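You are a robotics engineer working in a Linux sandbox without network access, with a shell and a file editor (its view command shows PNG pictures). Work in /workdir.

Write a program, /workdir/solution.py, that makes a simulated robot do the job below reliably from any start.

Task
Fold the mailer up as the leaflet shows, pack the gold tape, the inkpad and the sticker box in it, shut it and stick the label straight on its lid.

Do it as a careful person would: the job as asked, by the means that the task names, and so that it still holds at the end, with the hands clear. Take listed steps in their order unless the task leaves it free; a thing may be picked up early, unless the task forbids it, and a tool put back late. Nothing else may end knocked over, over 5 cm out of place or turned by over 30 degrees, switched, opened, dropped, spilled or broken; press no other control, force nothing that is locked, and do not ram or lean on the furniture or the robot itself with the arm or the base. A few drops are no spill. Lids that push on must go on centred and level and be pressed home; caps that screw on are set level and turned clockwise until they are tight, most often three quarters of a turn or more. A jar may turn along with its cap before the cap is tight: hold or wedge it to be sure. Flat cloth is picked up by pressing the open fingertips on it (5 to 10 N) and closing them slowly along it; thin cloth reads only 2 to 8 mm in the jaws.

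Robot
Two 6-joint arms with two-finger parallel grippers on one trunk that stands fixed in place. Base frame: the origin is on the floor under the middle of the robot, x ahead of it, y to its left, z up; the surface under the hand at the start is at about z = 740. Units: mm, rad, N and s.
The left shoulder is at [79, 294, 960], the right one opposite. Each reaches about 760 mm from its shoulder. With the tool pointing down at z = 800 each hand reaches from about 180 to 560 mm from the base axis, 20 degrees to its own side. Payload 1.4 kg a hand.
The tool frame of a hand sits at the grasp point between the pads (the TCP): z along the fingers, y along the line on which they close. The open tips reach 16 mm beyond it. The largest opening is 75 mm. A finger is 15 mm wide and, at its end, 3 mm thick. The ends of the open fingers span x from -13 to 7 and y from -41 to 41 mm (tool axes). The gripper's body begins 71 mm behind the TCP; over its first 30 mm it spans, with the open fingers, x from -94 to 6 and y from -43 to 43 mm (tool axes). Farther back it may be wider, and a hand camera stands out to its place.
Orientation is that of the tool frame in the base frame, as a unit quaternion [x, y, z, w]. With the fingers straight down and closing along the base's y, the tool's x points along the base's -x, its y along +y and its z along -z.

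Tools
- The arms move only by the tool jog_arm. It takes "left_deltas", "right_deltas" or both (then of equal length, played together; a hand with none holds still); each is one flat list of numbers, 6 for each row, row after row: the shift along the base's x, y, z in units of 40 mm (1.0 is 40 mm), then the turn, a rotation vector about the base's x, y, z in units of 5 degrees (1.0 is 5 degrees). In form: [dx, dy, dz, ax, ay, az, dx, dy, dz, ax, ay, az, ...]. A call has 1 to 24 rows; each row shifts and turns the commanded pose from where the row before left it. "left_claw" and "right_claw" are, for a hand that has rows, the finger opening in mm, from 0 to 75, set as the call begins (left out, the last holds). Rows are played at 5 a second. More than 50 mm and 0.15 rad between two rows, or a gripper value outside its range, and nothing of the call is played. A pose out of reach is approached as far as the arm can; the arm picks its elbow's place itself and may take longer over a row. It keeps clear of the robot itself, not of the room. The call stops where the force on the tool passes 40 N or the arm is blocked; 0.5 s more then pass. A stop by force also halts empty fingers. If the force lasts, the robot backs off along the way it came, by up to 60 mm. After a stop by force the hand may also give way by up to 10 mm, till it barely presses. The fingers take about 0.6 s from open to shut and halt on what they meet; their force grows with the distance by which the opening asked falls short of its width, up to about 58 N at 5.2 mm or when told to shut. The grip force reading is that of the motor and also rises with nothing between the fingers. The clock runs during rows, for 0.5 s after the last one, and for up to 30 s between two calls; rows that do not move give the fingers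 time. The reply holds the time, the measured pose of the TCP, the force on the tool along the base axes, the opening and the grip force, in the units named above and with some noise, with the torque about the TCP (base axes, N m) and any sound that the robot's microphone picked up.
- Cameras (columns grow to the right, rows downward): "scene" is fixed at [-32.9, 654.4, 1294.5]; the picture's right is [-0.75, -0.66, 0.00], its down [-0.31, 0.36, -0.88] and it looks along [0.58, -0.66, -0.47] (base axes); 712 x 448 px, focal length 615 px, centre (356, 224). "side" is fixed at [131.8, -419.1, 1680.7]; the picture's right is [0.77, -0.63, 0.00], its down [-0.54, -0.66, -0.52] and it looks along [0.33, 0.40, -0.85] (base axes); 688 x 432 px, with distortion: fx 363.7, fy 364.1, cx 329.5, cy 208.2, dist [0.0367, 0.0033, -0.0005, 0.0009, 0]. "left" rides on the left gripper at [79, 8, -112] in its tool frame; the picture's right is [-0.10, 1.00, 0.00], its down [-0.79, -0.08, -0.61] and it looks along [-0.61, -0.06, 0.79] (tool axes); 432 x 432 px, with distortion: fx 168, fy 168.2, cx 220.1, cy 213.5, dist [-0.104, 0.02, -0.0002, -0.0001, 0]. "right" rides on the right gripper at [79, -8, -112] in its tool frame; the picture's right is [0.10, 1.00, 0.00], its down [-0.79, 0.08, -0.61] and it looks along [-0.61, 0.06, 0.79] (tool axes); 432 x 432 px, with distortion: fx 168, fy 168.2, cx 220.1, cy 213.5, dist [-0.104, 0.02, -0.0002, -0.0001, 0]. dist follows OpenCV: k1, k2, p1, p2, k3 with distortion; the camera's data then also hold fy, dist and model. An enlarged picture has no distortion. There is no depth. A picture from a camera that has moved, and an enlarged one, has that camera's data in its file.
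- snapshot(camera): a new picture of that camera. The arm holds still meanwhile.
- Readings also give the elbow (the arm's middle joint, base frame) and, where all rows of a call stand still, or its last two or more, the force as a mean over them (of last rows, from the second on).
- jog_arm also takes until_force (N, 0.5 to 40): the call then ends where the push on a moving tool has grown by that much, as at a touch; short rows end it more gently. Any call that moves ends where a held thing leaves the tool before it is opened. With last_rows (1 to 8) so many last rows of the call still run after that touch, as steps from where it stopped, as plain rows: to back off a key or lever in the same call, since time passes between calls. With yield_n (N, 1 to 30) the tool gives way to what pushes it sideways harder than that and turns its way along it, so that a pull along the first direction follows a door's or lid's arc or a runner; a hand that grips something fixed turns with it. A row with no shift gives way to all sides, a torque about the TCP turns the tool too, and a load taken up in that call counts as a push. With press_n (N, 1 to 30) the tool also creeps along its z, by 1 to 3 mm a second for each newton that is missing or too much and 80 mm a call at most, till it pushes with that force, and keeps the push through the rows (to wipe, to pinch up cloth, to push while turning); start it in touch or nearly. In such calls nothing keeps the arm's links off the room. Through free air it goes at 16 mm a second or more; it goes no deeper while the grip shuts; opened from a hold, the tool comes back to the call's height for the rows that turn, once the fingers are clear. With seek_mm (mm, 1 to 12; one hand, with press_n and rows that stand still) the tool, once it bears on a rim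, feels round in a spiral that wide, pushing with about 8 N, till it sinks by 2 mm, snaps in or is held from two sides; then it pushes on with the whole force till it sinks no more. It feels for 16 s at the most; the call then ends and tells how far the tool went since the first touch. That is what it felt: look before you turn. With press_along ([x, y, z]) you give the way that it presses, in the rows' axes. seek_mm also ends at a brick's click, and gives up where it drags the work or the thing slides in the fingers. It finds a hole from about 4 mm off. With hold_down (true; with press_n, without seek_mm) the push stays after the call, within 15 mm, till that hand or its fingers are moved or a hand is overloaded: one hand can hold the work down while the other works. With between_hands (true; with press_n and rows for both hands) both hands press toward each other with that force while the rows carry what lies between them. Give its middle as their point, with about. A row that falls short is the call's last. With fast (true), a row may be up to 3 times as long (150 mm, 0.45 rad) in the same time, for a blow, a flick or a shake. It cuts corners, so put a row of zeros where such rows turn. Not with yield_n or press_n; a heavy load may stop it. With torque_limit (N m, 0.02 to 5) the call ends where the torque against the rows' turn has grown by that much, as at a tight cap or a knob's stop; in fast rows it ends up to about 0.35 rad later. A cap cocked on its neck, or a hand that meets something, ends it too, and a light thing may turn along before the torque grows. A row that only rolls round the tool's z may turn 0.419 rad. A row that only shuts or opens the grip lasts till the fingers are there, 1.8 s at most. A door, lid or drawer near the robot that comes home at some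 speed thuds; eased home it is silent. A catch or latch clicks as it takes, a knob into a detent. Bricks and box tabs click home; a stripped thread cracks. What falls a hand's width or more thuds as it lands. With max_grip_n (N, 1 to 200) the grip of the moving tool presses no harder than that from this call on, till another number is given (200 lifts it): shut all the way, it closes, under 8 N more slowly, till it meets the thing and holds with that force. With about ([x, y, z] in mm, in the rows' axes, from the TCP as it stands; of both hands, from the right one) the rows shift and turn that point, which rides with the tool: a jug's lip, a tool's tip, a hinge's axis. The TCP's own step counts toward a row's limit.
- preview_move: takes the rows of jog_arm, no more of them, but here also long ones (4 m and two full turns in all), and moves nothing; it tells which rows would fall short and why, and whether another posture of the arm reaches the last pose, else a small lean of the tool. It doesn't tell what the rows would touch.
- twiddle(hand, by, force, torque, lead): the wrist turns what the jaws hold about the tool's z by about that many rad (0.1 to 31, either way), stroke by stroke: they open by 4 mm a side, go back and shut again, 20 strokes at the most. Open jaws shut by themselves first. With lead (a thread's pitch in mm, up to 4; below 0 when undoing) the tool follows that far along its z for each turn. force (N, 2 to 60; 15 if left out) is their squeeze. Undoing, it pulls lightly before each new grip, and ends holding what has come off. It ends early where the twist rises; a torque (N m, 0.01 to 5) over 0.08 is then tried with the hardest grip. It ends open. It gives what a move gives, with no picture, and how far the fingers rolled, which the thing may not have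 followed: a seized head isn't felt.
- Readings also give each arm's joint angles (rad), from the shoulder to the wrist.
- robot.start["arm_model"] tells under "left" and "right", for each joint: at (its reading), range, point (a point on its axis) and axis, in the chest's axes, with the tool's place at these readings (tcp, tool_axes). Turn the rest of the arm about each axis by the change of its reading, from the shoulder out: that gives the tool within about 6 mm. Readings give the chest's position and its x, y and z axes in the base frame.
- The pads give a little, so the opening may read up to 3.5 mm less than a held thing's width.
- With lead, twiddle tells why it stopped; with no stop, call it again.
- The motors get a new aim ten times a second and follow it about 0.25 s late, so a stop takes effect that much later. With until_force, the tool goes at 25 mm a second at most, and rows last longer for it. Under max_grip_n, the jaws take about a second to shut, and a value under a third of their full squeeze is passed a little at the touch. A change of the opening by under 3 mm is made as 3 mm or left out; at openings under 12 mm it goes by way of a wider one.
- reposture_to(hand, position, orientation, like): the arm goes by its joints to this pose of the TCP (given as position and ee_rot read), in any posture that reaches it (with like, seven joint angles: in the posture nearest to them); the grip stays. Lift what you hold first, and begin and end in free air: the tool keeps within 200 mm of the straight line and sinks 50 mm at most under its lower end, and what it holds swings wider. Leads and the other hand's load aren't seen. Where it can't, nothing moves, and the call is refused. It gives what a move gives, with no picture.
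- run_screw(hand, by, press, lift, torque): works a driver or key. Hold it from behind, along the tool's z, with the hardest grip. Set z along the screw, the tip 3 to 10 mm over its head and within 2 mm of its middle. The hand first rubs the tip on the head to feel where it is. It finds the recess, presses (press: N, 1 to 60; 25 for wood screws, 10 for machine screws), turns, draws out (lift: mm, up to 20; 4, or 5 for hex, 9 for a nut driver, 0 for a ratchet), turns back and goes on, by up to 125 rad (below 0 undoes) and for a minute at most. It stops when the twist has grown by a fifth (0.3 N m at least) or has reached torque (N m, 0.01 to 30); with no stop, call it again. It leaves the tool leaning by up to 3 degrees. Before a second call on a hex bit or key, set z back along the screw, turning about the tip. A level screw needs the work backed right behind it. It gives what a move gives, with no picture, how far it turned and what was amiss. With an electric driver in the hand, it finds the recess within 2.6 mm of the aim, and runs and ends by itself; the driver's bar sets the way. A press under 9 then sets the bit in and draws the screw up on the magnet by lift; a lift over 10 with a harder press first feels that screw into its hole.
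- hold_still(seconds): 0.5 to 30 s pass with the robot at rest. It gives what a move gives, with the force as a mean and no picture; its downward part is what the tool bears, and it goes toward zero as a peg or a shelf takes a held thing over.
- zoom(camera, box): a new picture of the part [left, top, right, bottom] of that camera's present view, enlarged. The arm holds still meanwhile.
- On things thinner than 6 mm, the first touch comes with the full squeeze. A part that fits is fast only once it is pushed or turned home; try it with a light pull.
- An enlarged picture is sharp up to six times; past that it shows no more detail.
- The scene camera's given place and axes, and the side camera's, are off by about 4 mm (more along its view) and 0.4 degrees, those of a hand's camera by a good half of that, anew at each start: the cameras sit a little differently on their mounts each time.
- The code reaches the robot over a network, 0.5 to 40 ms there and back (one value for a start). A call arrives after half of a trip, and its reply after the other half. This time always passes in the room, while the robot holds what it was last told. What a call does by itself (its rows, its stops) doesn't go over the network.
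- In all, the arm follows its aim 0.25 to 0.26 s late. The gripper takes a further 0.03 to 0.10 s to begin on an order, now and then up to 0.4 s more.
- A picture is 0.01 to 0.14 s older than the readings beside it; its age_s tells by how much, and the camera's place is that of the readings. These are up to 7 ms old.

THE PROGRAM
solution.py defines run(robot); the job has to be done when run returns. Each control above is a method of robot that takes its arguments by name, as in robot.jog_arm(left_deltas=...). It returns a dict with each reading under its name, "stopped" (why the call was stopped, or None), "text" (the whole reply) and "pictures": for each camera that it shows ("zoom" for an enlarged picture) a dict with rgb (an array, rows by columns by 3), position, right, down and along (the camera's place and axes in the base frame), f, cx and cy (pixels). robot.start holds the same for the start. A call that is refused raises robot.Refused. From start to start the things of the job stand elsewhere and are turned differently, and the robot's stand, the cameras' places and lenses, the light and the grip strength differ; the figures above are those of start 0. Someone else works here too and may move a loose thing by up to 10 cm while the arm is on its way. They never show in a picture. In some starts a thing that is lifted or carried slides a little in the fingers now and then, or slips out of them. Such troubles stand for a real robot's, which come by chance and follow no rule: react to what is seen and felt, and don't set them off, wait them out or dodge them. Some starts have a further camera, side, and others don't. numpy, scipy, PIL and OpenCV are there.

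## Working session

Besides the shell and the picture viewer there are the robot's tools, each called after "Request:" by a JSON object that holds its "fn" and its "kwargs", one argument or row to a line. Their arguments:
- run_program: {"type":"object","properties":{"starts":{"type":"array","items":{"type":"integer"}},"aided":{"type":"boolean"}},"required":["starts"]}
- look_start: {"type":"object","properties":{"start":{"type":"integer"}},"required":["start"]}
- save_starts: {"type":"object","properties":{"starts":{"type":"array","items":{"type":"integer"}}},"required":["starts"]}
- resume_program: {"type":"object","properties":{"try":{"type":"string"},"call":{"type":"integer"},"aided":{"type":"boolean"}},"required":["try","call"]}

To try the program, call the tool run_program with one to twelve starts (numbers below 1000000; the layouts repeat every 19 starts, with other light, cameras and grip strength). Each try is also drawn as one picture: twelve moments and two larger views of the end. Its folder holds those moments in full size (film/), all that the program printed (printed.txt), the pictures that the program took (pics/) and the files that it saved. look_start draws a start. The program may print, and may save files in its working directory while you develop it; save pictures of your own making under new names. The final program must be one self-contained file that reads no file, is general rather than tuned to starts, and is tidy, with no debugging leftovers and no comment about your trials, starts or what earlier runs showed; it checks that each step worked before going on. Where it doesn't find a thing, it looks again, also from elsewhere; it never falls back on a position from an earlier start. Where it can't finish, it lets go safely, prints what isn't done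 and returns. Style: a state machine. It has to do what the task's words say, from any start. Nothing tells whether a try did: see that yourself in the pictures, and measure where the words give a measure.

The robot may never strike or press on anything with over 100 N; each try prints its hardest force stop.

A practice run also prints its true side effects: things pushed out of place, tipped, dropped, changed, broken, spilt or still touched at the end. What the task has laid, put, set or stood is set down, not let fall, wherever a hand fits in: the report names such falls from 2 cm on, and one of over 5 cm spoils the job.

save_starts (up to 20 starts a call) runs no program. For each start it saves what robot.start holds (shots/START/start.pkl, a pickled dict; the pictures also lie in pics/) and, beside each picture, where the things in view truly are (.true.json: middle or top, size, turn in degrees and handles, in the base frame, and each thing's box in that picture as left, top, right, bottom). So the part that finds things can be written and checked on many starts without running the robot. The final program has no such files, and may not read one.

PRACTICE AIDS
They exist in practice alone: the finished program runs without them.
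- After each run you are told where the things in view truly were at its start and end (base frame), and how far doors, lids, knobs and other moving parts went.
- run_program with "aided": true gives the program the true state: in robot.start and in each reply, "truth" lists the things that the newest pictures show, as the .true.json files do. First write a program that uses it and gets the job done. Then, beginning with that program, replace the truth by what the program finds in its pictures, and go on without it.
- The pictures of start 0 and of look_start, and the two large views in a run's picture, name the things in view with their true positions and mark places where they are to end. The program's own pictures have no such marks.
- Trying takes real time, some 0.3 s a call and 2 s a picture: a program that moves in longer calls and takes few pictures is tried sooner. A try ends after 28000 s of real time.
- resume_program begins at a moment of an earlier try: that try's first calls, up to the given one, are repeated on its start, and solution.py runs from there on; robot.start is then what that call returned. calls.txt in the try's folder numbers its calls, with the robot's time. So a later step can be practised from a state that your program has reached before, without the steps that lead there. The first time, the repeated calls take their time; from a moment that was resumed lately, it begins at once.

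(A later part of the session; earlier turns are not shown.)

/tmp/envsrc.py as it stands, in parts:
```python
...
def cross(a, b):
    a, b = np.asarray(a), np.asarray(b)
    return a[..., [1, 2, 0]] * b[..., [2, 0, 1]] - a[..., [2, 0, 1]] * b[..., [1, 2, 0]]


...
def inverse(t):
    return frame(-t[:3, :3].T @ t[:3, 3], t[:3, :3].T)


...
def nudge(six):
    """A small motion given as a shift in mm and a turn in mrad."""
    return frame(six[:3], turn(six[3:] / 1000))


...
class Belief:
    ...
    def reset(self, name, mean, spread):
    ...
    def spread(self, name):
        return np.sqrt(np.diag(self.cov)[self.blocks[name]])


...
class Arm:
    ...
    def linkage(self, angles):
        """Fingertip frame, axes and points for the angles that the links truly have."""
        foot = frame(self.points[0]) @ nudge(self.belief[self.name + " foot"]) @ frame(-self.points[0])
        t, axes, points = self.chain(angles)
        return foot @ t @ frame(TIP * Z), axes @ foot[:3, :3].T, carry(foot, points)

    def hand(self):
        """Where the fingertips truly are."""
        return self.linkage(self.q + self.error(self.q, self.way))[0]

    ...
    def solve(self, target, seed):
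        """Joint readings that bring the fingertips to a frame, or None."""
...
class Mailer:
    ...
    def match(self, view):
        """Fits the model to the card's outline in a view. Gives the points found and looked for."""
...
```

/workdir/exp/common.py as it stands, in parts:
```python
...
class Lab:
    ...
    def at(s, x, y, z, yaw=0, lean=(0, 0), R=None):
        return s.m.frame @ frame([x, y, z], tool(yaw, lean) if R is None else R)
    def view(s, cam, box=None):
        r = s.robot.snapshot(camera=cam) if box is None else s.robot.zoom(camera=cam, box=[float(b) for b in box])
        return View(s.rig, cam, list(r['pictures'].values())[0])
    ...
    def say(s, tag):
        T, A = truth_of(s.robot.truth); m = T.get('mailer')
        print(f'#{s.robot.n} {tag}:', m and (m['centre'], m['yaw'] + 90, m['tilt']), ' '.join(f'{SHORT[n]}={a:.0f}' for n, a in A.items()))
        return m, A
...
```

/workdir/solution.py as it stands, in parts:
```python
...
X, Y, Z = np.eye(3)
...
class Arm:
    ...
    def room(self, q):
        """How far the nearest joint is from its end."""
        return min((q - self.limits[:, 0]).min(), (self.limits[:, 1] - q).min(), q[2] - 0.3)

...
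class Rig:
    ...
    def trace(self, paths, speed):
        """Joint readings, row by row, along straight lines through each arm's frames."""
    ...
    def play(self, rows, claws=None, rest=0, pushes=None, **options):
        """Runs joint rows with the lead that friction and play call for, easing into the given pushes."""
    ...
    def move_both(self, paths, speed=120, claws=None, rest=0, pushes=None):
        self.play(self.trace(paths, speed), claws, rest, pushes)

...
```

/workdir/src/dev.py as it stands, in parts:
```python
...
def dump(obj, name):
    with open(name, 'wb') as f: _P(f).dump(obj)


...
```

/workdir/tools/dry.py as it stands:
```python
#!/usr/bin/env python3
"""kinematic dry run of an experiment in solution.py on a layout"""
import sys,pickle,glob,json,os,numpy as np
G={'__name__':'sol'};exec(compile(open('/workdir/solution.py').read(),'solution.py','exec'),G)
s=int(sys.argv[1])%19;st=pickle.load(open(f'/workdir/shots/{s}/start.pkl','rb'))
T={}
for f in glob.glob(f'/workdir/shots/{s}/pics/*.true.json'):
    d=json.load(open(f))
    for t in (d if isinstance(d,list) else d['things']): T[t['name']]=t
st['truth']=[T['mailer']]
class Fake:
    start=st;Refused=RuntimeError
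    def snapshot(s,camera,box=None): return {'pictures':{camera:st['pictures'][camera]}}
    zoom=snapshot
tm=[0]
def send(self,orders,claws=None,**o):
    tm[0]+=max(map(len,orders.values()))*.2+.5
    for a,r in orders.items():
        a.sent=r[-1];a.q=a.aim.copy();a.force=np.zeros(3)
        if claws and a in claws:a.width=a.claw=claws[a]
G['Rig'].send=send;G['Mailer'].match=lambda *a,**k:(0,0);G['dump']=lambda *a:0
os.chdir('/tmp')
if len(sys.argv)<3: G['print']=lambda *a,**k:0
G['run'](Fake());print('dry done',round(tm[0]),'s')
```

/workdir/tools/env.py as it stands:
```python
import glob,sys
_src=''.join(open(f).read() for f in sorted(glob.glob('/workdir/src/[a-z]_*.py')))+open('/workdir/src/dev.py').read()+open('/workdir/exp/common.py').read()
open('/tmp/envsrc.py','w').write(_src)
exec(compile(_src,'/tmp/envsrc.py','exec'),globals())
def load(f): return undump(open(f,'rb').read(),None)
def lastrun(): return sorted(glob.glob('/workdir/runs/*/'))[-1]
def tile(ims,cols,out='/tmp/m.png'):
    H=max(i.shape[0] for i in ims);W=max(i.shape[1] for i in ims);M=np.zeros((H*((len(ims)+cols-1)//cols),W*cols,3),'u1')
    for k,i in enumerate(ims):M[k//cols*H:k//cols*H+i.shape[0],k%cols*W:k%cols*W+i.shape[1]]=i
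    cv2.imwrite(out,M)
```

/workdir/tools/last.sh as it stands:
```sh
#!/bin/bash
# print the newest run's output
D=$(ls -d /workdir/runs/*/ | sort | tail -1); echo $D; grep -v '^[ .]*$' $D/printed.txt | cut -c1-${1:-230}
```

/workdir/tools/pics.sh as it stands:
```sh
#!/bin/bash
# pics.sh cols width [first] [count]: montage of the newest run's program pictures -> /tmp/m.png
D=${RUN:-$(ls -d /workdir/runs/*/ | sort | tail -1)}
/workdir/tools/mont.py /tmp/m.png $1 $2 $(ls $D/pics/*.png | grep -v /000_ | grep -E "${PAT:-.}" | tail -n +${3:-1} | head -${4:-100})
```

View /tmp/m.png

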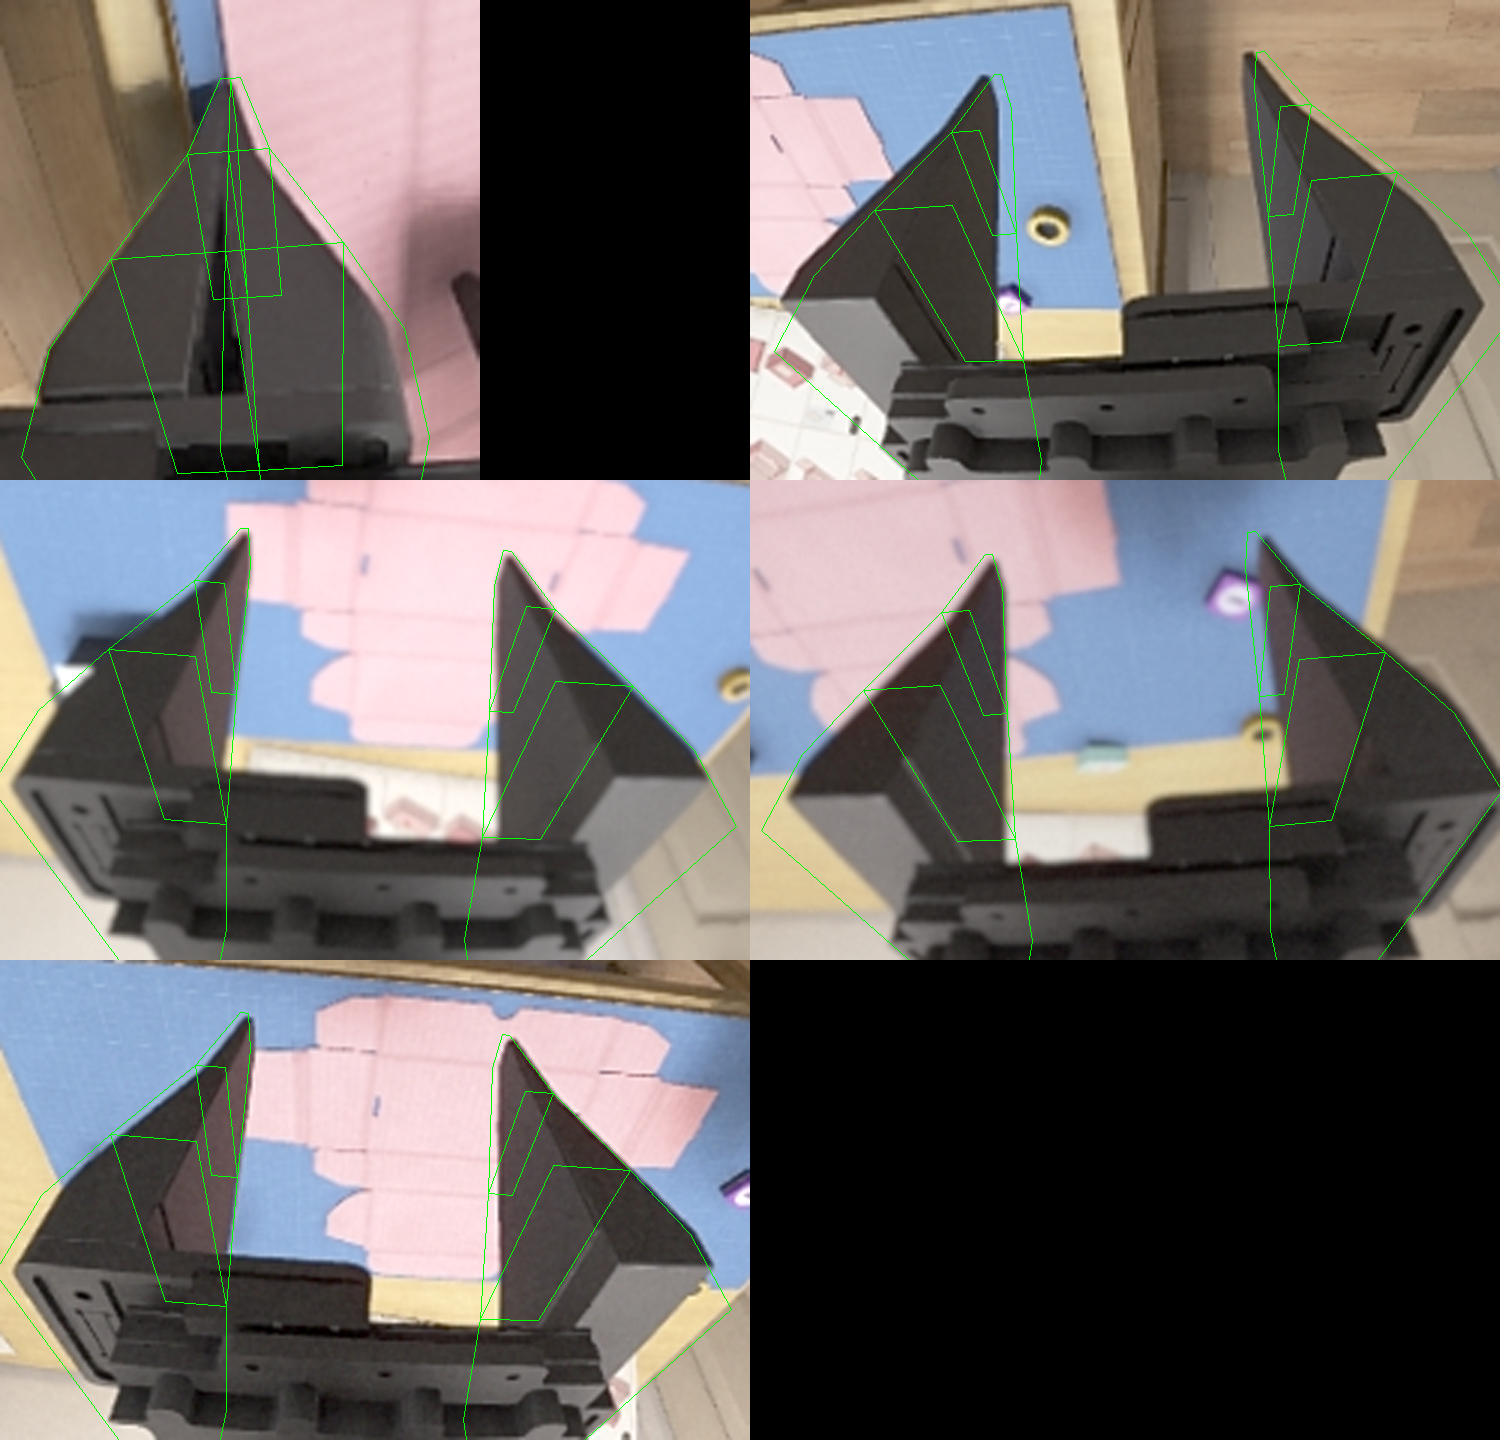

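```bash
cd /workdir; cat > /tmp/t.py <<'EOF'
import sys;sys.path.insert(0,'/workdir/tools')
from env import *
for f in ['runs/007_start3/v36.pkl']+[f'runs/008_start3/v{k}.pkl' for k in (27,29,31,33)]:
    v,m,tr=load(f);a=v.arm;h0=inverse(m.frame)@a.hand()
    v.belief.reset('shake',np.zeros(6),[10,10,10,50,50,50]);t=time.time();n=m.match(v)
    h=inverse(m.frame)@a.hand()@nudge(v.belief['shake'])
    print(n,h0[:3,3],h[:3,3],v.belief['shake'],a.force,a.way,(a.sent-a.q)*1000,round(time.time()-t,2))
    _,ax,pt=a.linkage(a.q);H=a.hand();J=np.vstack([cross(ax,H[:3,3]-pt).T,ax.T*1000])/1000
    print('   dq',np.linalg.solve(J,np.r_[H[:3,:3]@v.belief['shake'][:3],H[:3,:3]@v.belief['shake'][3:]]))
for k in v.belief.blocks:
    if k.startswith('left') and len(v.belief[k])>1: print(k,v.belief[k],v.belief.spread(k))
EOF
python3 /tmp/t.py
```

```text
(195, 222) [-111.8   52.9    2.5] [-103.1   58.2    2.7] [ 4.9  7.6  3.4 -7.5 15.6  2.2] [-2.3  0.2  6.3] [-1.  1.  1. -1.  1.  1.] [ -7.9  36.3  10.6 -26.9   1.1   8.8] 0.13
   dq [-23.5   7.3  -6.1  -0.9   7.5 -23.9]
(167, 188) [-108.1   43.     5.3] [-102.7   46.5    4.3] [ 3.2  4.3  3.  -0.4  9.2  1.9] [-7.   0.1  1.4] [-1. -1. -1. -1.  1. -1.] [-28.4 -25.  -24.  -61.5  43.1 -34. ] 0.13
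   dq [-16.    7.4  -4.6  -1.2   0.6 -15.9]
(178, 196) [-90.5  34.5  18.4] [-83.8  39.2  17.7] [ 4.3  5.6  3.4 -6.3 10.1  1.4] [-0.1  0.3 -1.4] [-1. -1. -1. -1.  1. -1.] [ -4.7 -24.8 -11.4 -12.2  20.9 -15.6] 0.13
   dq [-18.    6.1  -0.8  -7.2   4.6 -18.6]
(186, 198) [-83.   29.8  30.5] [-76.3  34.1  29.8] [ 4.   5.5  3.4 -8.   9.6  1.5] [-0.4 -0.  -1.8] [-1. -1. -1.  1.  1. -1.] [ -7.8 -30.  -10.9  10.9  17.1 -15.4] 0.12
   dq [-16.5   6.4  -0.5  -8.9   5.9 -17.8]
(197, 205) [-70.5  32.3  44.9] [-64.7  36.3  43.9] [ 3.7  4.6  3.3 -7.4  9.6  2.7] [-0.4  0.1 -1.9] [-1. -1. -1.  1.  1. -1.] [ -7.3 -25.8 -20.5  17.    8.4 -14.5] 0.13
   dq [-13.9   7.   -0.2  -8.8   6.2 -16.2]
left zero [ -7.4   0.   -6.5  67.8 -24.2 -23.7] [8.5 9.8 9.7 9.5 5.2 6.5]
left gain [ 9.1 -3.3  7.7  1.2  1.   1.9] [6.5 6.2 5.6 5.8 5.7 2.8]
left sag [ 0.   0.5  0.6  4.4 -0.3  0. ] [0.  0.7 1.4 5.2 5.6 0. ]
left play [2.6 1.9 0.5 0.8 1.2 0.5] [0.8 0.8 0.8 0.9 0.9 0.9]
left foot [12.8 -0.2  0.3 10.3  2.2  5.3] [2.  2.4 3.  5.4 8.2 8.1]
left lens [ 2.8  1.4  0.9  2.2  0.7 -2.1] [0.8 1.  1.  2.3 3.  3.4]
```

```bash
cd /workdir
cat > exp/cal.py <<'EOF'
def setup(s):
    rig=s.rig; rng=np.random.default_rng(int(s.robot.start['pictures']['scene']['rgb'].sum())); V=[]
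    m,_=s.say('start'); s.belief.reset('place', [*m['centre'][:2], m['yaw'] + 90], .3)
    def shot(tag,box=None,arms=rig.arms):
        for a in arms:
            v=s.view(a.name,box); v.rgb=v.rgb.astype('u1'); v.tag=tag; v.sent=a.sent.copy(); v.force=a.force; v.hist=list(H[a]); V.append(v)
    H={a:[] for a in rig.arms}
    first=True
    for k in range(8):
        P={}
        for a in rig.arms:
            while a not in P:
                t=s.at(rng.uniform(-60,80),a.side*rng.uniform(120,170),rng.uniform(95,140),a.side*rng.uniform(-90,30),(rng.uniform(-25,20),a.side*rng.uniform(5,40)))
                try:
                    q=rig.trace({a:[t]},200)[a][-1]
                    if a.room(q)>.15: P[a]=[t]
                except Trouble: pass
        rig.move_both(P,speed=200,rest=3)
        for a in rig.arms:H[a].append(a.q.copy())
        shot('far')
        if first:
            shot('open',[95,140,345,330]); rig.send({a:[a.sent]*5 for a in rig.arms},{a:0 for a in rig.arms}); shot('shut',[130,150,310,330]); first=False
        rig.play({a:[a.aim-a.way*np.r_[1,rng.choice([-1,1],5)]*.012*i for i in range(5)] for a in rig.arms},rest=3)
        for a in rig.arms:H[a].append(a.q.copy())
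        shot('near')
    dump((V,s.m,m),'cal.pkl')
Lab.setup=setup
def experiment(s,rig,L,R): pass
EOF
tools/build.py exp/cal.py; for i in 3 11 15 6 7 12; do tools/dry.py $i; done
```

```text
dry done 39 s
dry done 38 s
dry done 43 s
dry done 39 s
dry done 39 s
dry done 37 s
```

Request:
{"fn": "run_program", "kwargs": {
  "starts": [3,11,15,6,26,31,22,30],
  "aided": true
}}

```text
start 3: the program ran to its end; ended at 45 s after 53 calls; force stops 0; side effects: none; picture: runs/009_start3/film.png
truly, at the start (base frame, mm): mailer middle [411.0, 23.0, 753.0], turned -89.0 degrees; gold tape middle [512.0, 368.0, 760.0], turned -58.0 degrees; mailer inside top [415.0, 23.0, 755.0], turned -89.0 degrees; inkpad middle [635.0, 299.0, 760.0], turned -61.0 degrees; sticker box middle [556.0, 181.0, 760.0], turned 89.0 degrees; label middle [520.0, -266.0, 827.0], turned -89.0 degrees; mailer right front ear middle [337.0, -88.0, 753.0], turned to -0.0 degrees (shut 90.0, open 0.0); mailer front wall middle [334.0, 21.0, 753.0], turned to 0.0 degrees (shut 90.0, open 0.0); mailer right outer wall middle [413.0, -94.0, 753.0], turned to 0.0 degrees (shut 90.0, open 0.0); mailer right wall top middle [413.0, -123.0, 753.0], turned to -0.0 degrees (shut 90.0, open 0.0); mailer right inner wall middle [414.0, -151.0, 753.0], turned to -0.0 degrees (shut 90.0, open 0.0); mailer left front ear middle [334.0, 131.0, 753.0], turned to -0.0 degrees (shut 90.0, open 0.0); mailer right back ear middle [488.0, -86.0, 753.0], turned to 0.0 degrees (shut 90.0, open 0.0); mailer back wall middle [488.0, 24.0, 753.0], turned to -0.0 degrees (shut 90.0, open 0.0); blue project board middle [484.0, 24.0, 746.0], turned -89.0 degrees; mailer left outer wall middle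 [409.0, 139.0, 753.0], turned to 0.0 degrees (shut 90.0, open 0.0)
truly, at the end (base frame, mm): mailer middle [411.0, 23.0, 753.0], turned -89.0 degrees; gold tape middle [512.0, 368.0, 760.0], turned -58.0 degrees; mailer inside top [415.0, 23.0, 755.0], turned -89.0 degrees; inkpad middle [635.0, 299.0, 760.0], turned -61.0 degrees; sticker box middle [556.0, 181.0, 760.0], turned 89.0 degrees; label middle [520.0, -266.0, 827.0], turned -89.0 degrees; mailer right wall top middle [413.0, -123.0, 753.0], turned to -0.0 degrees (shut 90.0, open 0.0); mailer right inner wall middle [414.0, -151.0, 753.0], turned to -0.0 degrees (shut 90.0, open 0.0); mailer right outer wall middle [413.0, -94.0, 753.0], turned to 0.0 degrees (shut 90.0, open 0.0); mailer left inner wall middle [409.0, 196.0, 753.0], turned to -0.0 degrees (shut 90.0, open 0.0); mailer left wall top middle [409.0, 168.0, 753.0], turned to -0.0 degrees (shut 90.0, open 0.0); mailer left outer wall middle [409.0, 139.0, 753.0], turned to 0.0 degrees (shut 90.0, open 0.0); mailer right back ear middle [488.0, -86.0, 753.0], turned to 0.0 degrees (shut 90.0, open 0.0); mailer right front ear middle [337.0, -88.0, 753.0], turned to -0.0 degrees (shut 90.0, open 0.0); mailer left back ear middle [485.0, 133.0, 753.0], turned to 0.0 degrees (shut 90.0, open 0.0); mailer left front ear middle [334.0, 131.0, 753.0], turned to -0.0 degrees (shut 90.0, open 0.0)
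truly, parts that move: mailer right front ear turns from 90 (shut) to 0 (open) degrees: -0 at the start, -0 to -0 on the way, -0 at the end; mailer front wall turns from 90 (shut) to 0 (open) degrees: 0 at the start, 0 to 0 on the way, 0 at the end; mailer right outer wall turns from 90 (shut) to 0 (open) degrees: 0 at the start, 0 to 0 on the way, 0 at the end; mailer right wall top turns from 90 (shut) to 0 (open) degrees: -0 at the start, -0 to -0 on the way, -0 at the end; mailer right inner wall turns from 90 (shut) to 0 (open) degrees: -0 at the start, -0 to -0 on the way, -0 at the end; mailer left front ear turns from 90 (shut) to 0 (open) degrees: -0 at the start, -0 to -0 on the way, -0 at the end; mailer right back ear turns from 90 (shut) to 0 (open) degrees: 0 at the start, 0 to 0 on the way, 0 at the end; mailer back wall turns from 90 (shut) to 0 (open) degrees: -0 at the start, -0 to -0 on the way, -0 at the end
#0 start: ([411.0, 23.0, 753.0], 1.0, 0) front=0 back=-0 LFE=-0 LO=0 RFE=-0 RBE=0 RO=0 RT=-0 RI=-0

start 11: the program ran to its end; ended at 43 s after 53 calls; force stops 0; side effects: none; picture: runs/009_start11/film.png
truly, at the start (base frame, mm): mailer middle [323.0, -12.0, 753.0], turned -87.0 degrees; gold tape middle [335.0, 349.0, 760.0], turned 71.0 degrees; mailer inside top [327.0, -12.0, 755.0], turned -87.0 degrees; inkpad middle [561.0, 263.0, 760.0], turned -34.0 degrees; sticker box middle [480.0, 362.0, 760.0], turned 172.0 degrees; label middle [444.0, -295.0, 827.0], turned -87.0 degrees; mailer front wall middle [247.0, -16.0, 753.0], turned to 0.0 degrees (shut 90.0, open 0.0); mailer right front ear middle [254.0, -126.0, 753.0], turned to -0.0 degrees (shut 90.0, open 0.0); mailer right outer wall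 middle [330.0, -128.0, 753.0], turned to 0.0 degrees (shut 90.0, open 0.0); mailer right wall top middle [332.0, -157.0, 753.0], turned to -0.0 degrees (shut 90.0, open 0.0); mailer back wall middle [400.0, -7.0, 753.0], turned to -0.0 degrees (shut 90.0, open 0.0); mailer left front ear middle [241.0, 93.0, 753.0], turned to -0.0 degrees (shut 90.0, open 0.0); blue project board middle [396.0, -8.0, 746.0], turned -87.0 degrees; mailer left outer wall middle [317.0, 104.0, 753.0], turned to 0.0 degrees (shut 90.0, open 0.0); mailer right back ear middle [405.0, -117.0, 753.0], turned to 0.0 degrees (shut 90.0, open 0.0); mailer right inner wall middle [333.0, -185.0, 753.0], turned to -0.0 degrees (shut 90.0, open 0.0)
truly, at the end (base frame, mm): mailer middle [323.0, -12.0, 753.0], turned -87.0 degrees; gold tape middle [335.0, 349.0, 760.0], turned 71.0 degrees; mailer inside top [327.0, -12.0, 755.0], turned -87.0 degrees; inkpad middle [561.0, 263.0, 760.0], turned -34.0 degrees; sticker box middle [480.0, 362.0, 760.0], turned 172.0 degrees; label middle [444.0, -295.0, 827.0], turned -87.0 degrees; mailer left back ear middle [392.0, 102.0, 753.0], turned to 0.0 degrees (shut 90.0, open 0.0); mailer left wall top middle [315.0, 133.0, 753.0], turned to -0.0 degrees (shut 90.0, open 0.0); mailer left outer wall middle [317.0, 104.0, 753.0], turned to 0.0 degrees (shut 90.0, open 0.0); mailer left inner wall middle [313.0, 161.0, 753.0], turned to -0.0 degrees (shut 90.0, open 0.0); mailer left lid wing middle [471.0, 95.0, 753.0], turned to 0.0 degrees (shut 90.0, open 0.0); mailer right back ear middle [405.0, -117.0, 753.0], turned to 0.0 degrees (shut 90.0, open 0.0); mailer right wall top middle [332.0, -157.0, 753.0], turned to -0.0 degrees (shut 90.0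, open 0.0); mailer right inner wall middle [333.0, -185.0, 753.0], turned to -0.0 degrees (shut 90.0, open 0.0); mailer right outer wall middle [330.0, -128.0, 753.0], turned to 0.0 degrees (shut 90.0, open 0.0); mailer back wall middle [400.0, -7.0, 753.0], turned to -0.0 degrees (shut 90.0, open 0.0)
truly, parts that move: mailer front wall turns from 90 (shut) to 0 (open) degrees: 0 at the start, 0 to 0 on the way, 0 at the end; mailer right front ear turns from 90 (shut) to 0 (open) degrees: -0 at the start, -0 to -0 on the way, -0 at the end; mailer right outer wall turns from 90 (shut) to 0 (open) degrees: 0 at the start, 0 to 0 on the way, 0 at the end; mailer right wall top turns from 90 (shut) to 0 (open) degrees: -0 at the start, -0 to -0 on the way, -0 at the end; mailer back wall turns from 90 (shut) to 0 (open) degrees: -0 at the start, -0 to -0 on the way, -0 at the end; mailer left front ear turns from 90 (shut) to 0 (open) degrees: -0 at the start, -0 to -0 on the way, -0 at the end; mailer left outer wall turns from 90 (shut) to 0 (open) degrees: 0 at the start, 0 to 0 on the way, 0 at the end; mailer right back ear turns from 90 (shut) to 0 (open) degrees: 0 at the start, 0 to 0 on the way, 0 at the end
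#0 start: ([323.0, -12.0, 753.0], 3.0, 0) front=0 back=-0 LFE=-0 LO=0 RFE=-0 RBE=0 RO=0 RT=-0 RI=-0

start 15: the program ran to its end; ended at 51 s after 53 calls; force stops 0; side effects: none; picture: runs/009_start15/film.png
truly, at the start (base frame, mm): mailer middle [318.0, 72.0, 753.0], turned -90.0 degrees; gold tape middle [471.0, 294.0, 760.0], turned 102.0 degrees; mailer inside top [322.0, 72.0, 755.0], turned -90.0 degrees; inkpad middle [396.0, 290.0, 760.0], turned -26.0 degrees; sticker box middle [547.0, 406.0, 760.0], turned -28.0 degrees; label middle [421.0, -219.0, 827.0], turned -90.0 degrees; mailer right front ear middle [242.0, -38.0, 753.0], turned to -0.0 degrees (shut 90.0, open 0.0); mailer right outer wall middle [318.0, -45.0, 753.0], turned to 0.0 degrees (shut 90.0, open 0.0); mailer right wall top middle [318.0, -74.0, 753.0], turned to -0.0 degrees (shut 90.0, open 0.0); mailer right inner wall middle [318.0, -102.0, 753.0], turned to -0.0 degrees (shut 90.0, open 0.0); mailer front wall middle [241.0, 72.0, 753.0], turned to 0.0 degrees (shut 90.0, open 0.0); mailer right back ear middle [393.0, -38.0, 753.0], turned to 0.0 degrees (shut 90.0, open 0.0); mailer back wall middle [395.0, 71.0, 753.0], turned to -0.0 degrees (shut 90.0, open 0.0); blue project board middle [391.0, 71.0, 746.0], turned -90.0 degrees; mailer right lid wing middle [471.0, -27.0, 753.0], turned to 0.0 degrees (shut 90.0, open 0.0); mailer left front ear middle [243.0, 182.0, 753.0], turned to -0.0 degrees (shut 90.0, open 0.0)
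truly, at the end (base frame, mm): mailer middle [318.0, 72.0, 753.0], turned -90.0 degrees; gold tape middle [471.0, 294.0, 760.0], turned 102.0 degrees; mailer inside top [322.0, 72.0, 755.0], turned -90.0 degrees; inkpad middle [396.0, 290.0, 760.0], turned -26.0 degrees; sticker box middle [547.0, 406.0, 760.0], turned -28.0 degrees; label middle [421.0, -219.0, 827.0], turned -90.0 degrees; mailer right wall top middle [318.0, -74.0, 753.0], turned to -0.0 degrees (shut 90.0, open 0.0); mailer left wall top middle [319.0, 217.0, 753.0], turned to -0.0 degrees (shut 90.0, open 0.0); mailer right outer wall middle [318.0, -45.0, 753.0], turned to 0.0 degrees (shut 90.0, open 0.0); mailer left outer wall middle [318.0, 188.0, 753.0], turned to 0.0 degrees (shut 90.0, open 0.0); mailer left inner wall middle [319.0, 245.0, 753.0], turned to -0.0 degrees (shut 90.0, open 0.0); mailer right inner wall middle [318.0, -102.0, 753.0], turned to -0.0 degrees (shut 90.0, open 0.0); mailer right front ear middle [242.0, -38.0, 753.0], turned to -0.0 degrees (shut 90.0, open 0.0); mailer left front ear middle [243.0, 182.0, 753.0], turned to -0.0 degrees (shut 90.0, open 0.0); mailer left back ear middle [394.0, 181.0, 753.0], turned to 0.0 degrees (shut 90.0, open 0.0); mailer right back ear middle [393.0, -38.0, 753.0], turned to 0.0 degrees (shut 90.0, open 0.0)
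truly, parts that move: mailer right front ear turns from 90 (shut) to 0 (open) degrees: -0 at the start, -0 to -0 on the way, -0 at the end; mailer right outer wall turns from 90 (shut) to 0 (open) degrees: 0 at the start, 0 to 0 on the way, 0 at the end; mailer right wall top turns from 90 (shut) to 0 (open) degrees: -0 at the start, -0 to -0 on the way, -0 at the end; mailer right inner wall turns from 90 (shut) to 0 (open) degrees: -0 at the start, -0 to -0 on the way, -0 at the end; mailer front wall turns from 90 (shut) to 0 (open) degrees: 0 at the start, 0 to 0 on the way, 0 at the end; mailer right back ear turns from 90 (shut) to 0 (open) degrees: 0 at the start, 0 to 0 on the way, 0 at the end; mailer back wall turns from 90 (shut) to 0 (open) degrees: -0 at the start, -0 to -0 on the way, -0 at the end; mailer right lid wing turns from 90 (shut) to 0 (open) degrees: 0 at the start, 0 to 0 on the way, 0 at the end
#0 start: ([318.0, 72.0, 753.0], 0.0, 0) front=0 back=-0 LFE=-0 RFE=-0 RBE=0 RW=0 RO=0 RT=-0 RI=-0

start 6: the program ran to its end; ended at 45 s after 53 calls; force stops 0; side effects: none; picture: runs/009_start6/film.png
truly, at the start (base frame, mm): mailer middle [429.0, 58.0, 753.0], turned -90.0 degrees; gold tape middle [530.0, 298.0, 760.0], turned 48.0 degrees; mailer inside top [433.0, 58.0, 755.0], turned -90.0 degrees; inkpad middle [439.0, 300.0, 760.0], turned -68.0 degrees; sticker box middle [507.0, 403.0, 760.0], turned -3.0 degrees; label middle [531.0, -233.0, 827.0], turned -90.0 degrees; mailer right front ear middle [353.0, -52.0, 753.0], turned to -0.0 degrees (shut 90.0, open 0.0); mailer left front ear middle [354.0, 168.0, 753.0], turned to -0.0 degrees (shut 90.0, open 0.0); mailer front wall middle [352.0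, 58.0, 753.0], turned to 0.0 degrees (shut 90.0, open 0.0); mailer left inner wall middle [430.0, 231.0, 753.0], turned to -0.0 degrees (shut 90.0, open 0.0); mailer left wall top middle [430.0, 203.0, 753.0], turned to -0.0 degrees (shut 90.0, open 0.0); mailer right outer wall middle [428.0, -59.0, 753.0], turned to 0.0 degrees (shut 90.0, open 0.0); mailer right wall top middle [428.0, -88.0, 753.0], turned to -0.0 degrees (shut 90.0, open 0.0); mailer right inner wall middle [428.0, -116.0, 753.0], turned to -0.0 degrees (shut 90.0, open 0.0); mailer left outer wall middle [430.0, 174.0, 753.0], turned to 0.0 degrees (shut 90.0, open 0.0); mailer right back ear middle [504.0, -53.0, 753.0], turned to 0.0 degrees (shut 90.0, open 0.0)
truly, at the end (base frame, mm): mailer middle [429.0, 58.0, 753.0], turned -90.0 degrees; gold tape middle [530.0, 298.0, 760.0], turned 48.0 degrees; mailer inside top [433.0, 58.0, 755.0], turned -90.0 degrees; inkpad middle [439.0, 300.0, 760.0], turned -68.0 degrees; sticker box middle [507.0, 403.0, 760.0], turned -3.0 degrees; label middle [531.0, -233.0, 827.0], turned -90.0 degrees; mailer left outer wall middle [430.0, 174.0, 753.0], turned to 0.0 degrees (shut 90.0, open 0.0); mailer left wall top middle [430.0, 203.0, 753.0], turned to -0.0 degrees (shut 90.0, open 0.0); mailer left inner wall middle [430.0, 231.0, 753.0], turned to -0.0 degrees (shut 90.0, open 0.0); mailer left front ear middle [354.0, 168.0, 753.0], turned to -0.0 degrees (shut 90.0, open 0.0); mailer left back ear middle [505.0, 167.0, 753.0], turned to 0.0 degrees (shut 90.0, open 0.0); mailer right wall top middle [428.0, -88.0, 753.0], turned to -0.0 degrees (shut 90.0, open 0.0); mailer right outer wall middle [428.0, -59.0, 753.0], turned to 0.0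 degrees (shut 90.0, open 0.0); mailer right inner wall middle [428.0, -116.0, 753.0], turned to -0.0 degrees (shut 90.0, open 0.0); mailer front wall middle [352.0, 58.0, 753.0], turned to 0.0 degrees (shut 90.0, open 0.0); mailer right back ear middle [504.0, -53.0, 753.0], turned to 0.0 degrees (shut 90.0, open 0.0)
truly, parts that move: mailer right front ear turns from 90 (shut) to 0 (open) degrees: -0 at the start, -0 to -0 on the way, -0 at the end; mailer left front ear turns from 90 (shut) to 0 (open) degrees: -0 at the start, -0 to -0 on the way, -0 at the end; mailer front wall turns from 90 (shut) to 0 (open) degrees: 0 at the start, 0 to 0 on the way, 0 at the end; mailer left inner wall turns from 90 (shut) to 0 (open) degrees: -0 at the start, -0 to -0 on the way, -0 at the end; mailer left wall top turns from 90 (shut) to 0 (open) degrees: -0 at the start, -0 to -0 on the way, -0 at the end; mailer right outer wall turns from 90 (shut) to 0 (open) degrees: 0 at the start, 0 to 0 on the way, 0 at the end; mailer right wall top turns from 90 (shut) to 0 (open) degrees: -0 at the start, -0 to -0 on the way, -0 at the end; mailer right inner wall turns from 90 (shut) to 0 (open) degrees: -0 at the start, -0 to -0 on the way, -0 at the end
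#0 start: ([429.0, 58.0, 753.0], 0.0, 0) front=0 LFE=-0 LO=0 LT=-0 LI=-0 RFE=-0 RBE=0 RO=0 RT=-0 RI=-0

start 26: the program ran to its end; ended at 46 s after 53 calls; force stops 0; side effects: none; picture: runs/009_start26/film.png
truly, at the start (base frame, mm): mailer middle [370.0, -104.0, 753.0], turned -103.0 degrees; gold tape middle [531.0, 176.0, 760.0], turned -51.0 degrees; mailer inside top [374.0, -105.0, 755.0], turned -103.0 degrees; inkpad middle [599.0, 266.0, 760.0], turned -102.0 degrees; sticker box middle [493.0, 320.0, 760.0], turned 131.0 degrees; label middle [455.0, -350.0, 827.0], turned -92.0 degrees; mailer front wall middle [295.0, -87.0, 753.0], turned to 0.0 degrees (shut 90.0, open 0.0); mailer right front ear middle [272.0, -194.0, 753.0], turned to -0.0 degrees (shut 90.0, open 0.0); mailer left front ear middle [321.0, 20.0, 753.0], turned to -0.0 degrees (shut 90.0, open 0.0); mailer right outer wall middle [344.0, -218.0, 753.0], turned to 0.0 degrees (shut 90.0, open 0.0); mailer left outer wall middle [397.0, 9.0, 753.0], turned to 0.0 degrees (shut 90.0, open 0.0); mailer right wall top middle [337.0, -246.0, 753.0], turned to -0.0 degrees (shut 90.0, open 0.0); blue project board middle [434.0, -59.0, 746.0], turned -92.0 degrees; mailer back wall middle [445.0, -122.0, 753.0], turned to -0.0 degrees (shut 90.0, open 0.0); mailer left wall top middle [403.0, 37.0, 753.0], turned to -0.0 degrees (shut 90.0, open 0.0); mailer right inner wall middle [331.0, -273.0, 753.0], turned to -0.0 degrees (shut 90.0, open 0.0)
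truly, at the end (base frame, mm): mailer middle [370.0, -104.0, 753.0], turned -103.0 degrees; gold tape middle [531.0, 176.0, 760.0], turned -51.0 degrees; mailer inside top [374.0, -105.0, 755.0], turned -103.0 degrees; inkpad middle [599.0, 266.0, 760.0], turned -102.0 degrees; sticker box middle [493.0, 320.0, 760.0], turned 131.0 degrees; label middle [455.0, -350.0, 827.0], turned -92.0 degrees; mailer left outer wall middle [397.0, 9.0, 753.0], turned to 0.0 degrees (shut 90.0, open 0.0); mailer left front ear middle [321.0, 20.0, 753.0], turned to -0.0 degrees (shut 90.0, open 0.0); mailer left wall top middle [403.0, 37.0, 753.0], turned to -0.0 degrees (shut 90.0, open 0.0); mailer left inner wall middle [410.0, 64.0, 753.0], turned to -0.0 degrees (shut 90.0, open 0.0); blue project board middle [434.0, -59.0, 746.0], turned -92.0 degrees; mailer left back ear middle [469.0, -15.0, 753.0], turned to 0.0 degrees (shut 90.0, open 0.0); mailer front wall middle [295.0, -87.0, 753.0], turned to 0.0 degrees (shut 90.0, open 0.0); mailer right back ear middle [419.0, -228.0, 753.0], turned to 0.0 degrees (shut 90.0, open 0.0); mailer right wall top middle [337.0, -246.0, 753.0], turned to -0.0 degrees (shut 90.0, open 0.0); mailer right inner wall middle [331.0, -273.0, 753.0], turned to -0.0 degrees (shut 90.0, open 0.0)
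truly, parts that move: mailer front wall turns from 90 (shut) to 0 (open) degrees: 0 at the start, 0 to 0 on the way, 0 at the end; mailer right front ear turns from 90 (shut) to 0 (open) degrees: -0 at the start, -0 to -0 on the way, -0 at the end; mailer left front ear turns from 90 (shut) to 0 (open) degrees: -0 at the start, -0 to -0 on the way, -0 at the end; mailer right outer wall turns from 90 (shut) to 0 (open) degrees: 0 at the start, 0 to 0 on the way, 0 at the end; mailer left outer wall turns from 90 (shut) to 0 (open) degrees: 0 at the start, 0 to 0 on the way, 0 at the end; mailer right wall top turns from 90 (shut) to 0 (open) degrees: -0 at the start, -0 to -0 on the way, -0 at the end; mailer back wall turns from 90 (shut) to 0 (open) degrees: -0 at the start, -0 to -0 on the way, -0 at the end; mailer left wall top turns from 90 (shut) to 0 (open) degrees: -0 at the start, -0 to -0 on the way, -0 at the end
#0 start: ([370.0, -104.0, 753.0], -13.0, 0) front=0 back=-0 LFE=-0 LO=0 LT=-0 RFE=-0 RO=0 RT=-0 RI=-0

start 31: the program ran to its end; ended at 41 s after 53 calls; force stops 0; side effects: none; picture: runs/009_start31/film.png
truly, at the start (base frame, mm): mailer middle [298.0, 86.0, 753.0], turned -80.0 degrees; gold tape middle [523.0, 436.0, 760.0], turned 12.0 degrees; mailer inside top [302.0, 87.0, 755.0], turned -80.0 degrees; inkpad middle [418.0, 355.0, 760.0], turned -14.0 degrees; sticker box middle [348.0, 364.0, 760.0], turned -39.0 degrees; label middle [371.0, -214.0, 827.0], turned -93.0 degrees; mailer right front ear middle [244.0, -35.0, 753.0], turned to -0.0 degrees (shut 90.0, open 0.0); mailer right outer wall middle [319.0, -29.0, 753.0], turned to 0.0 degrees (shut 90.0, open 0.0); mailer right wall top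 middle [324.0, -57.0, 753.0], turned to -0.0 degrees (shut 90.0, open 0.0); mailer right inner wall middle [329.0, -85.0, 753.0], turned to -0.0 degrees (shut 90.0, open 0.0); mailer front wall middle [223.0, 72.0, 753.0], turned to 0.0 degrees (shut 90.0, open 0.0); mailer right back ear middle [392.0, -8.0, 753.0], turned to 0.0 degrees (shut 90.0, open 0.0); blue project board middle [355.0, 77.0, 746.0], turned -93.0 degrees; mailer back wall middle [374.0, 100.0, 753.0], turned to -0.0 degrees (shut 90.0, open 0.0); mailer right lid wing middle [467.0, 17.0, 753.0], turned to 0.0 degrees (shut 90.0, open 0.0); mailer left front ear middle [204.0, 180.0, 753.0], turned to -0.0 degrees (shut 90.0, open 0.0)
truly, at the end (base frame, mm): mailer middle [298.0, 86.0, 753.0], turned -80.0 degrees; gold tape middle [523.0, 436.0, 760.0], turned 12.0 degrees; mailer inside top [302.0, 87.0, 755.0], turned -80.0 degrees; inkpad middle [418.0, 355.0, 760.0], turned -14.0 degrees; sticker box middle [348.0, 364.0, 760.0], turned -39.0 degrees; label middle [371.0, -214.0, 827.0], turned -93.0 degrees; mailer right inner wall middle [329.0, -85.0, 753.0], turned to -0.0 degrees (shut 90.0, open 0.0); mailer right wall top middle [324.0, -57.0, 753.0], turned to -0.0 degrees (shut 90.0, open 0.0); mailer right outer wall middle [319.0, -29.0, 753.0], turned to 0.0 degrees (shut 90.0, open 0.0); mailer right front ear middle [244.0, -35.0, 753.0], turned to -0.0 degrees (shut 90.0, open 0.0); mailer right back ear middle [392.0, -8.0, 753.0], turned to 0.0 degrees (shut 90.0, open 0.0); mailer left back ear middle [353.0, 207.0, 753.0], turned to 0.0 degrees (shut 90.0, open 0.0); mailer left inner wall middle [267.0, 257.0, 753.0], turned to -0.0 degrees (shut 90.0, open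 0.0); mailer left wall top middle [272.0, 229.0, 753.0], turned to -0.0 degrees (shut 90.0, open 0.0); label feeder middle [426.0, -217.0, 789.0], turned -93.0 degrees; mailer left outer wall middle [278.0, 201.0, 753.0], turned to 0.0 degrees (shut 90.0, open 0.0)
truly, parts that move: mailer right front ear turns from 90 (shut) to 0 (open) degrees: -0 at the start, -0 to -0 on the way, -0 at the end; mailer right outer wall turns from 90 (shut) to 0 (open) degrees: 0 at the start, 0 to 0 on the way, 0 at the end; mailer right wall top turns from 90 (shut) to 0 (open) degrees: -0 at the start, -0 to -0 on the way, -0 at the end; mailer right inner wall turns from 90 (shut) to 0 (open) degrees: -0 at the start, -0 to -0 on the way, -0 at the end; mailer front wall turns from 90 (shut) to 0 (open) degrees: 0 at the start, 0 to 0 on the way, 0 at the end; mailer right back ear turns from 90 (shut) to 0 (open) degrees: 0 at the start, 0 to 0 on the way, 0 at the end; mailer back wall turns from 90 (shut) to 0 (open) degrees: -0 at the start, -0 to -0 on the way, -0 at the end; mailer right lid wing turns from 90 (shut) to 0 (open) degrees: 0 at the start, 0 to 0 on the way, 0 at the end
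#0 start: ([298.0, 86.0, 753.0], 10.0, 0) front=0 back=-0 LFE=-0 RFE=-0 RBE=0 RW=0 RO=0 RT=-0 RI=-0
   ! 1 left hand out of reach, approached as far as the arm can: row 7 (row 7: the arm would meet the robot's body; short by 18.0 mm and 0.017 rad)
   ! 9 left hand out of reach, approached as far as the arm can: row 1 (row 1: the arm would meet the robot's body; short by 4.0 mm and 0.035 rad)
   ! 12 right hand out of reach, approached as far as the arm can: row 7 (row 7: joint 4 at its end (1 is at the shoulder); short by 4.0 mm and 0.052 rad)
   ! 15 right hand out of reach, approached as far as the arm can: row 5 (row 5: joint 4 at its end (1 is at the shoulder); short by 30.0 mm and 0.035 rad)

start 22: the program ran to its end; ended at 48 s after 53 calls; force stops 0; side effects: none; picture: runs/009_start22/film.png
truly, at the start (base frame, mm): mailer middle [411.0, 23.0, 753.0], turned -89.0 degrees; gold tape middle [512.0, 368.0, 760.0], turned -58.0 degrees; mailer inside top [415.0, 23.0, 755.0], turned -89.0 degrees; inkpad middle [635.0, 299.0, 760.0], turned -61.0 degrees; sticker box middle [556.0, 181.0, 760.0], turned 89.0 degrees; label middle [520.0, -266.0, 827.0], turned -89.0 degrees; mailer right front ear middle [337.0, -88.0, 753.0], turned to -0.0 degrees (shut 90.0, open 0.0); mailer front wall middle [334.0, 21.0, 753.0], turned to 0.0 degrees (shut 90.0, open 0.0); mailer left inner wall middle [409.0, 196.0, 753.0], turned to -0.0 degrees (shut 90.0, open 0.0); mailer left front ear middle [334.0, 131.0, 753.0], turned to -0.0 degrees (shut 90.0, open 0.0); mailer left wall top middle [409.0, 168.0, 753.0], turned to -0.0 degrees (shut 90.0, open 0.0); mailer right outer wall middle [413.0, -94.0, 753.0], turned to 0.0 degrees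 (shut 90.0, open 0.0); mailer left outer wall middle [409.0, 139.0, 753.0], turned to 0.0 degrees (shut 90.0, open 0.0); mailer right wall top middle [413.0, -123.0, 753.0], turned to -0.0 degrees (shut 90.0, open 0.0); mailer right inner wall middle [414.0, -151.0, 753.0], turned to -0.0 degrees (shut 90.0, open 0.0); mailer left back ear middle [485.0, 133.0, 753.0], turned to 0.0 degrees (shut 90.0, open 0.0)
truly, at the end (base frame, mm): mailer middle [411.0, 23.0, 753.0], turned -89.0 degrees; gold tape middle [512.0, 368.0, 760.0], turned -58.0 degrees; mailer inside top [415.0, 23.0, 755.0], turned -89.0 degrees; inkpad middle [635.0, 299.0, 760.0], turned -61.0 degrees; sticker box middle [556.0, 181.0, 760.0], turned 89.0 degrees; label middle [520.0, -266.0, 827.0], turned -89.0 degrees; mailer right inner wall middle [414.0, -151.0, 753.0], turned to -0.0 degrees (shut 90.0, open 0.0); mailer right wall top middle [413.0, -123.0, 753.0], turned to -0.0 degrees (shut 90.0, open 0.0); mailer right outer wall middle [413.0, -94.0, 753.0], turned to 0.0 degrees (shut 90.0, open 0.0); mailer left wall top middle [409.0, 168.0, 753.0], turned to -0.0 degrees (shut 90.0, open 0.0); mailer left outer wall middle [409.0, 139.0, 753.0], turned to 0.0 degrees (shut 90.0, open 0.0); mailer left inner wall middle [409.0, 196.0, 753.0], turned to -0.0 degrees (shut 90.0, open 0.0); mailer left back ear middle [485.0, 133.0, 753.0], turned to 0.0 degrees (shut 90.0, open 0.0); mailer right front ear middle [337.0, -88.0, 753.0], turned to -0.0 degrees (shut 90.0, open 0.0); mailer right back ear middle [488.0, -86.0, 753.0], turned to 0.0 degrees (shut 90.0, open 0.0); mailer left front ear middle [334.0, 131.0, 753.0], turned to -0.0 degrees (shut 90.0, open 0.0)
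truly, parts that move: mailer right front ear turns from 90 (shut) to 0 (open) degrees: -0 at the start, -0 to -0 on the way, -0 at the end; mailer front wall turns from 90 (shut) to 0 (open) degrees: 0 at the start, 0 to 0 on the way, 0 at the end; mailer left inner wall turns from 90 (shut) to 0 (open) degrees: -0 at the start, -0 to -0 on the way, -0 at the end; mailer left front ear turns from 90 (shut) to 0 (open) degrees: -0 at the start, -0 to -0 on the way, -0 at the end; mailer left wall top turns from 90 (shut) to 0 (open) degrees: -0 at the start, -0 to -0 on the way, -0 at the end; mailer right outer wall turns from 90 (shut) to 0 (open) degrees: 0 at the start, 0 to 0 on the way, 0 at the end; mailer left outer wall turns from 90 (shut) to 0 (open) degrees: 0 at the start, 0 to 0 on the way, 0 at the end; mailer right wall top turns from 90 (shut) to 0 (open) degrees: -0 at the start, -0 to -0 on the way, -0 at the end
#0 start: ([411.0, 23.0, 753.0], 1.0, 0) front=0 LFE=-0 LBE=0 LO=0 LT=-0 LI=-0 RFE=-0 RO=0 RT=-0 RI=-0

start 30: the program ran to its end; ended at 49 s after 53 calls; force stops 0; side effects: none; picture: runs/009_start30/film.png
truly, at the start (base frame, mm): mailer middle [323.0, -12.0, 753.0], turned -87.0 degrees; gold tape middle [335.0, 349.0, 760.0], turned 71.0 degrees; mailer inside top [327.0, -12.0, 755.0], turned -87.0 degrees; inkpad middle [561.0, 263.0, 760.0], turned -34.0 degrees; sticker box middle [480.0, 362.0, 760.0], turned 172.0 degrees; label middle [444.0, -295.0, 827.0], turned -87.0 degrees; mailer front wall middle [247.0, -16.0, 753.0], turned to 0.0 degrees (shut 90.0, open 0.0); mailer right front ear middle [254.0, -126.0, 753.0], turned to -0.0 degrees (shut 90.0, open 0.0); mailer right outer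 wall middle [330.0, -128.0, 753.0], turned to 0.0 degrees (shut 90.0, open 0.0); mailer left front ear middle [241.0, 93.0, 753.0], turned to -0.0 degrees (shut 90.0, open 0.0); mailer back wall middle [400.0, -7.0, 753.0], turned to -0.0 degrees (shut 90.0, open 0.0); mailer right wall top middle [332.0, -157.0, 753.0], turned to -0.0 degrees (shut 90.0, open 0.0); blue project board middle [396.0, -8.0, 746.0], turned -87.0 degrees; mailer left outer wall middle [317.0, 104.0, 753.0], turned to 0.0 degrees (shut 90.0, open 0.0); mailer right back ear middle [405.0, -117.0, 753.0], turned to 0.0 degrees (shut 90.0, open 0.0); mailer right inner wall middle [333.0, -185.0, 753.0], turned to -0.0 degrees (shut 90.0, open 0.0)
truly, at the end (base frame, mm): mailer middle [323.0, -12.0, 753.0], turned -87.0 degrees; gold tape middle [335.0, 349.0, 760.0], turned 71.0 degrees; mailer inside top [327.0, -12.0, 755.0], turned -87.0 degrees; inkpad middle [561.0, 263.0, 760.0], turned -34.0 degrees; sticker box middle [480.0, 362.0, 760.0], turned 172.0 degrees; label middle [444.0, -295.0, 827.0], turned -87.0 degrees; mailer right back ear middle [405.0, -117.0, 753.0], turned to 0.0 degrees (shut 90.0, open 0.0); mailer left wall top middle [315.0, 133.0, 753.0], turned to -0.0 degrees (shut 90.0, open 0.0); mailer right inner wall middle [333.0, -185.0, 753.0], turned to -0.0 degrees (shut 90.0, open 0.0); mailer right wall top middle [332.0, -157.0, 753.0], turned to -0.0 degrees (shut 90.0, open 0.0); mailer left outer wall middle [317.0, 104.0, 753.0], turned to 0.0 degrees (shut 90.0, open 0.0); mailer left inner wall middle [313.0, 161.0, 753.0], turned to -0.0 degrees (shut 90.0, open 0.0); mailer right outer wall middle [330.0, -128.0, 753.0], turned to 0.0 degrees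 (shut 90.0, open 0.0); mailer right lid wing middle [482.0, -101.0, 753.0], turned to 0.0 degrees (shut 90.0, open 0.0); mailer left front ear middle [241.0, 93.0, 753.0], turned to -0.0 degrees (shut 90.0, open 0.0); mailer left back ear middle [392.0, 102.0, 753.0], turned to 0.0 degrees (shut 90.0, open 0.0)
truly, parts that move: mailer front wall turns from 90 (shut) to 0 (open) degrees: 0 at the start, 0 to 0 on the way, 0 at the end; mailer right front ear turns from 90 (shut) to 0 (open) degrees: -0 at the start, -0 to -0 on the way, -0 at the end; mailer right outer wall turns from 90 (shut) to 0 (open) degrees: 0 at the start, 0 to 0 on the way, 0 at the end; mailer left front ear turns from 90 (shut) to 0 (open) degrees: -0 at the start, -0 to -0 on the way, -0 at the end; mailer back wall turns from 90 (shut) to 0 (open) degrees: -0 at the start, -0 to -0 on the way, -0 at the end; mailer right wall top turns from 90 (shut) to 0 (open) degrees: -0 at the start, -0 to -0 on the way, -0 at the end; mailer left outer wall turns from 90 (shut) to 0 (open) degrees: 0 at the start, 0 to 0 on the way, 0 at the end; mailer right back ear turns from 90 (shut) to 0 (open) degrees: 0 at the start, 0 to 0 on the way, 0 at the end
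#0 start: ([323.0, -12.0, 753.0], 3.0, 0) front=0 back=-0 LFE=-0 LO=0 RFE=-0 RBE=0 RO=0 RT=-0 RI=-0
```

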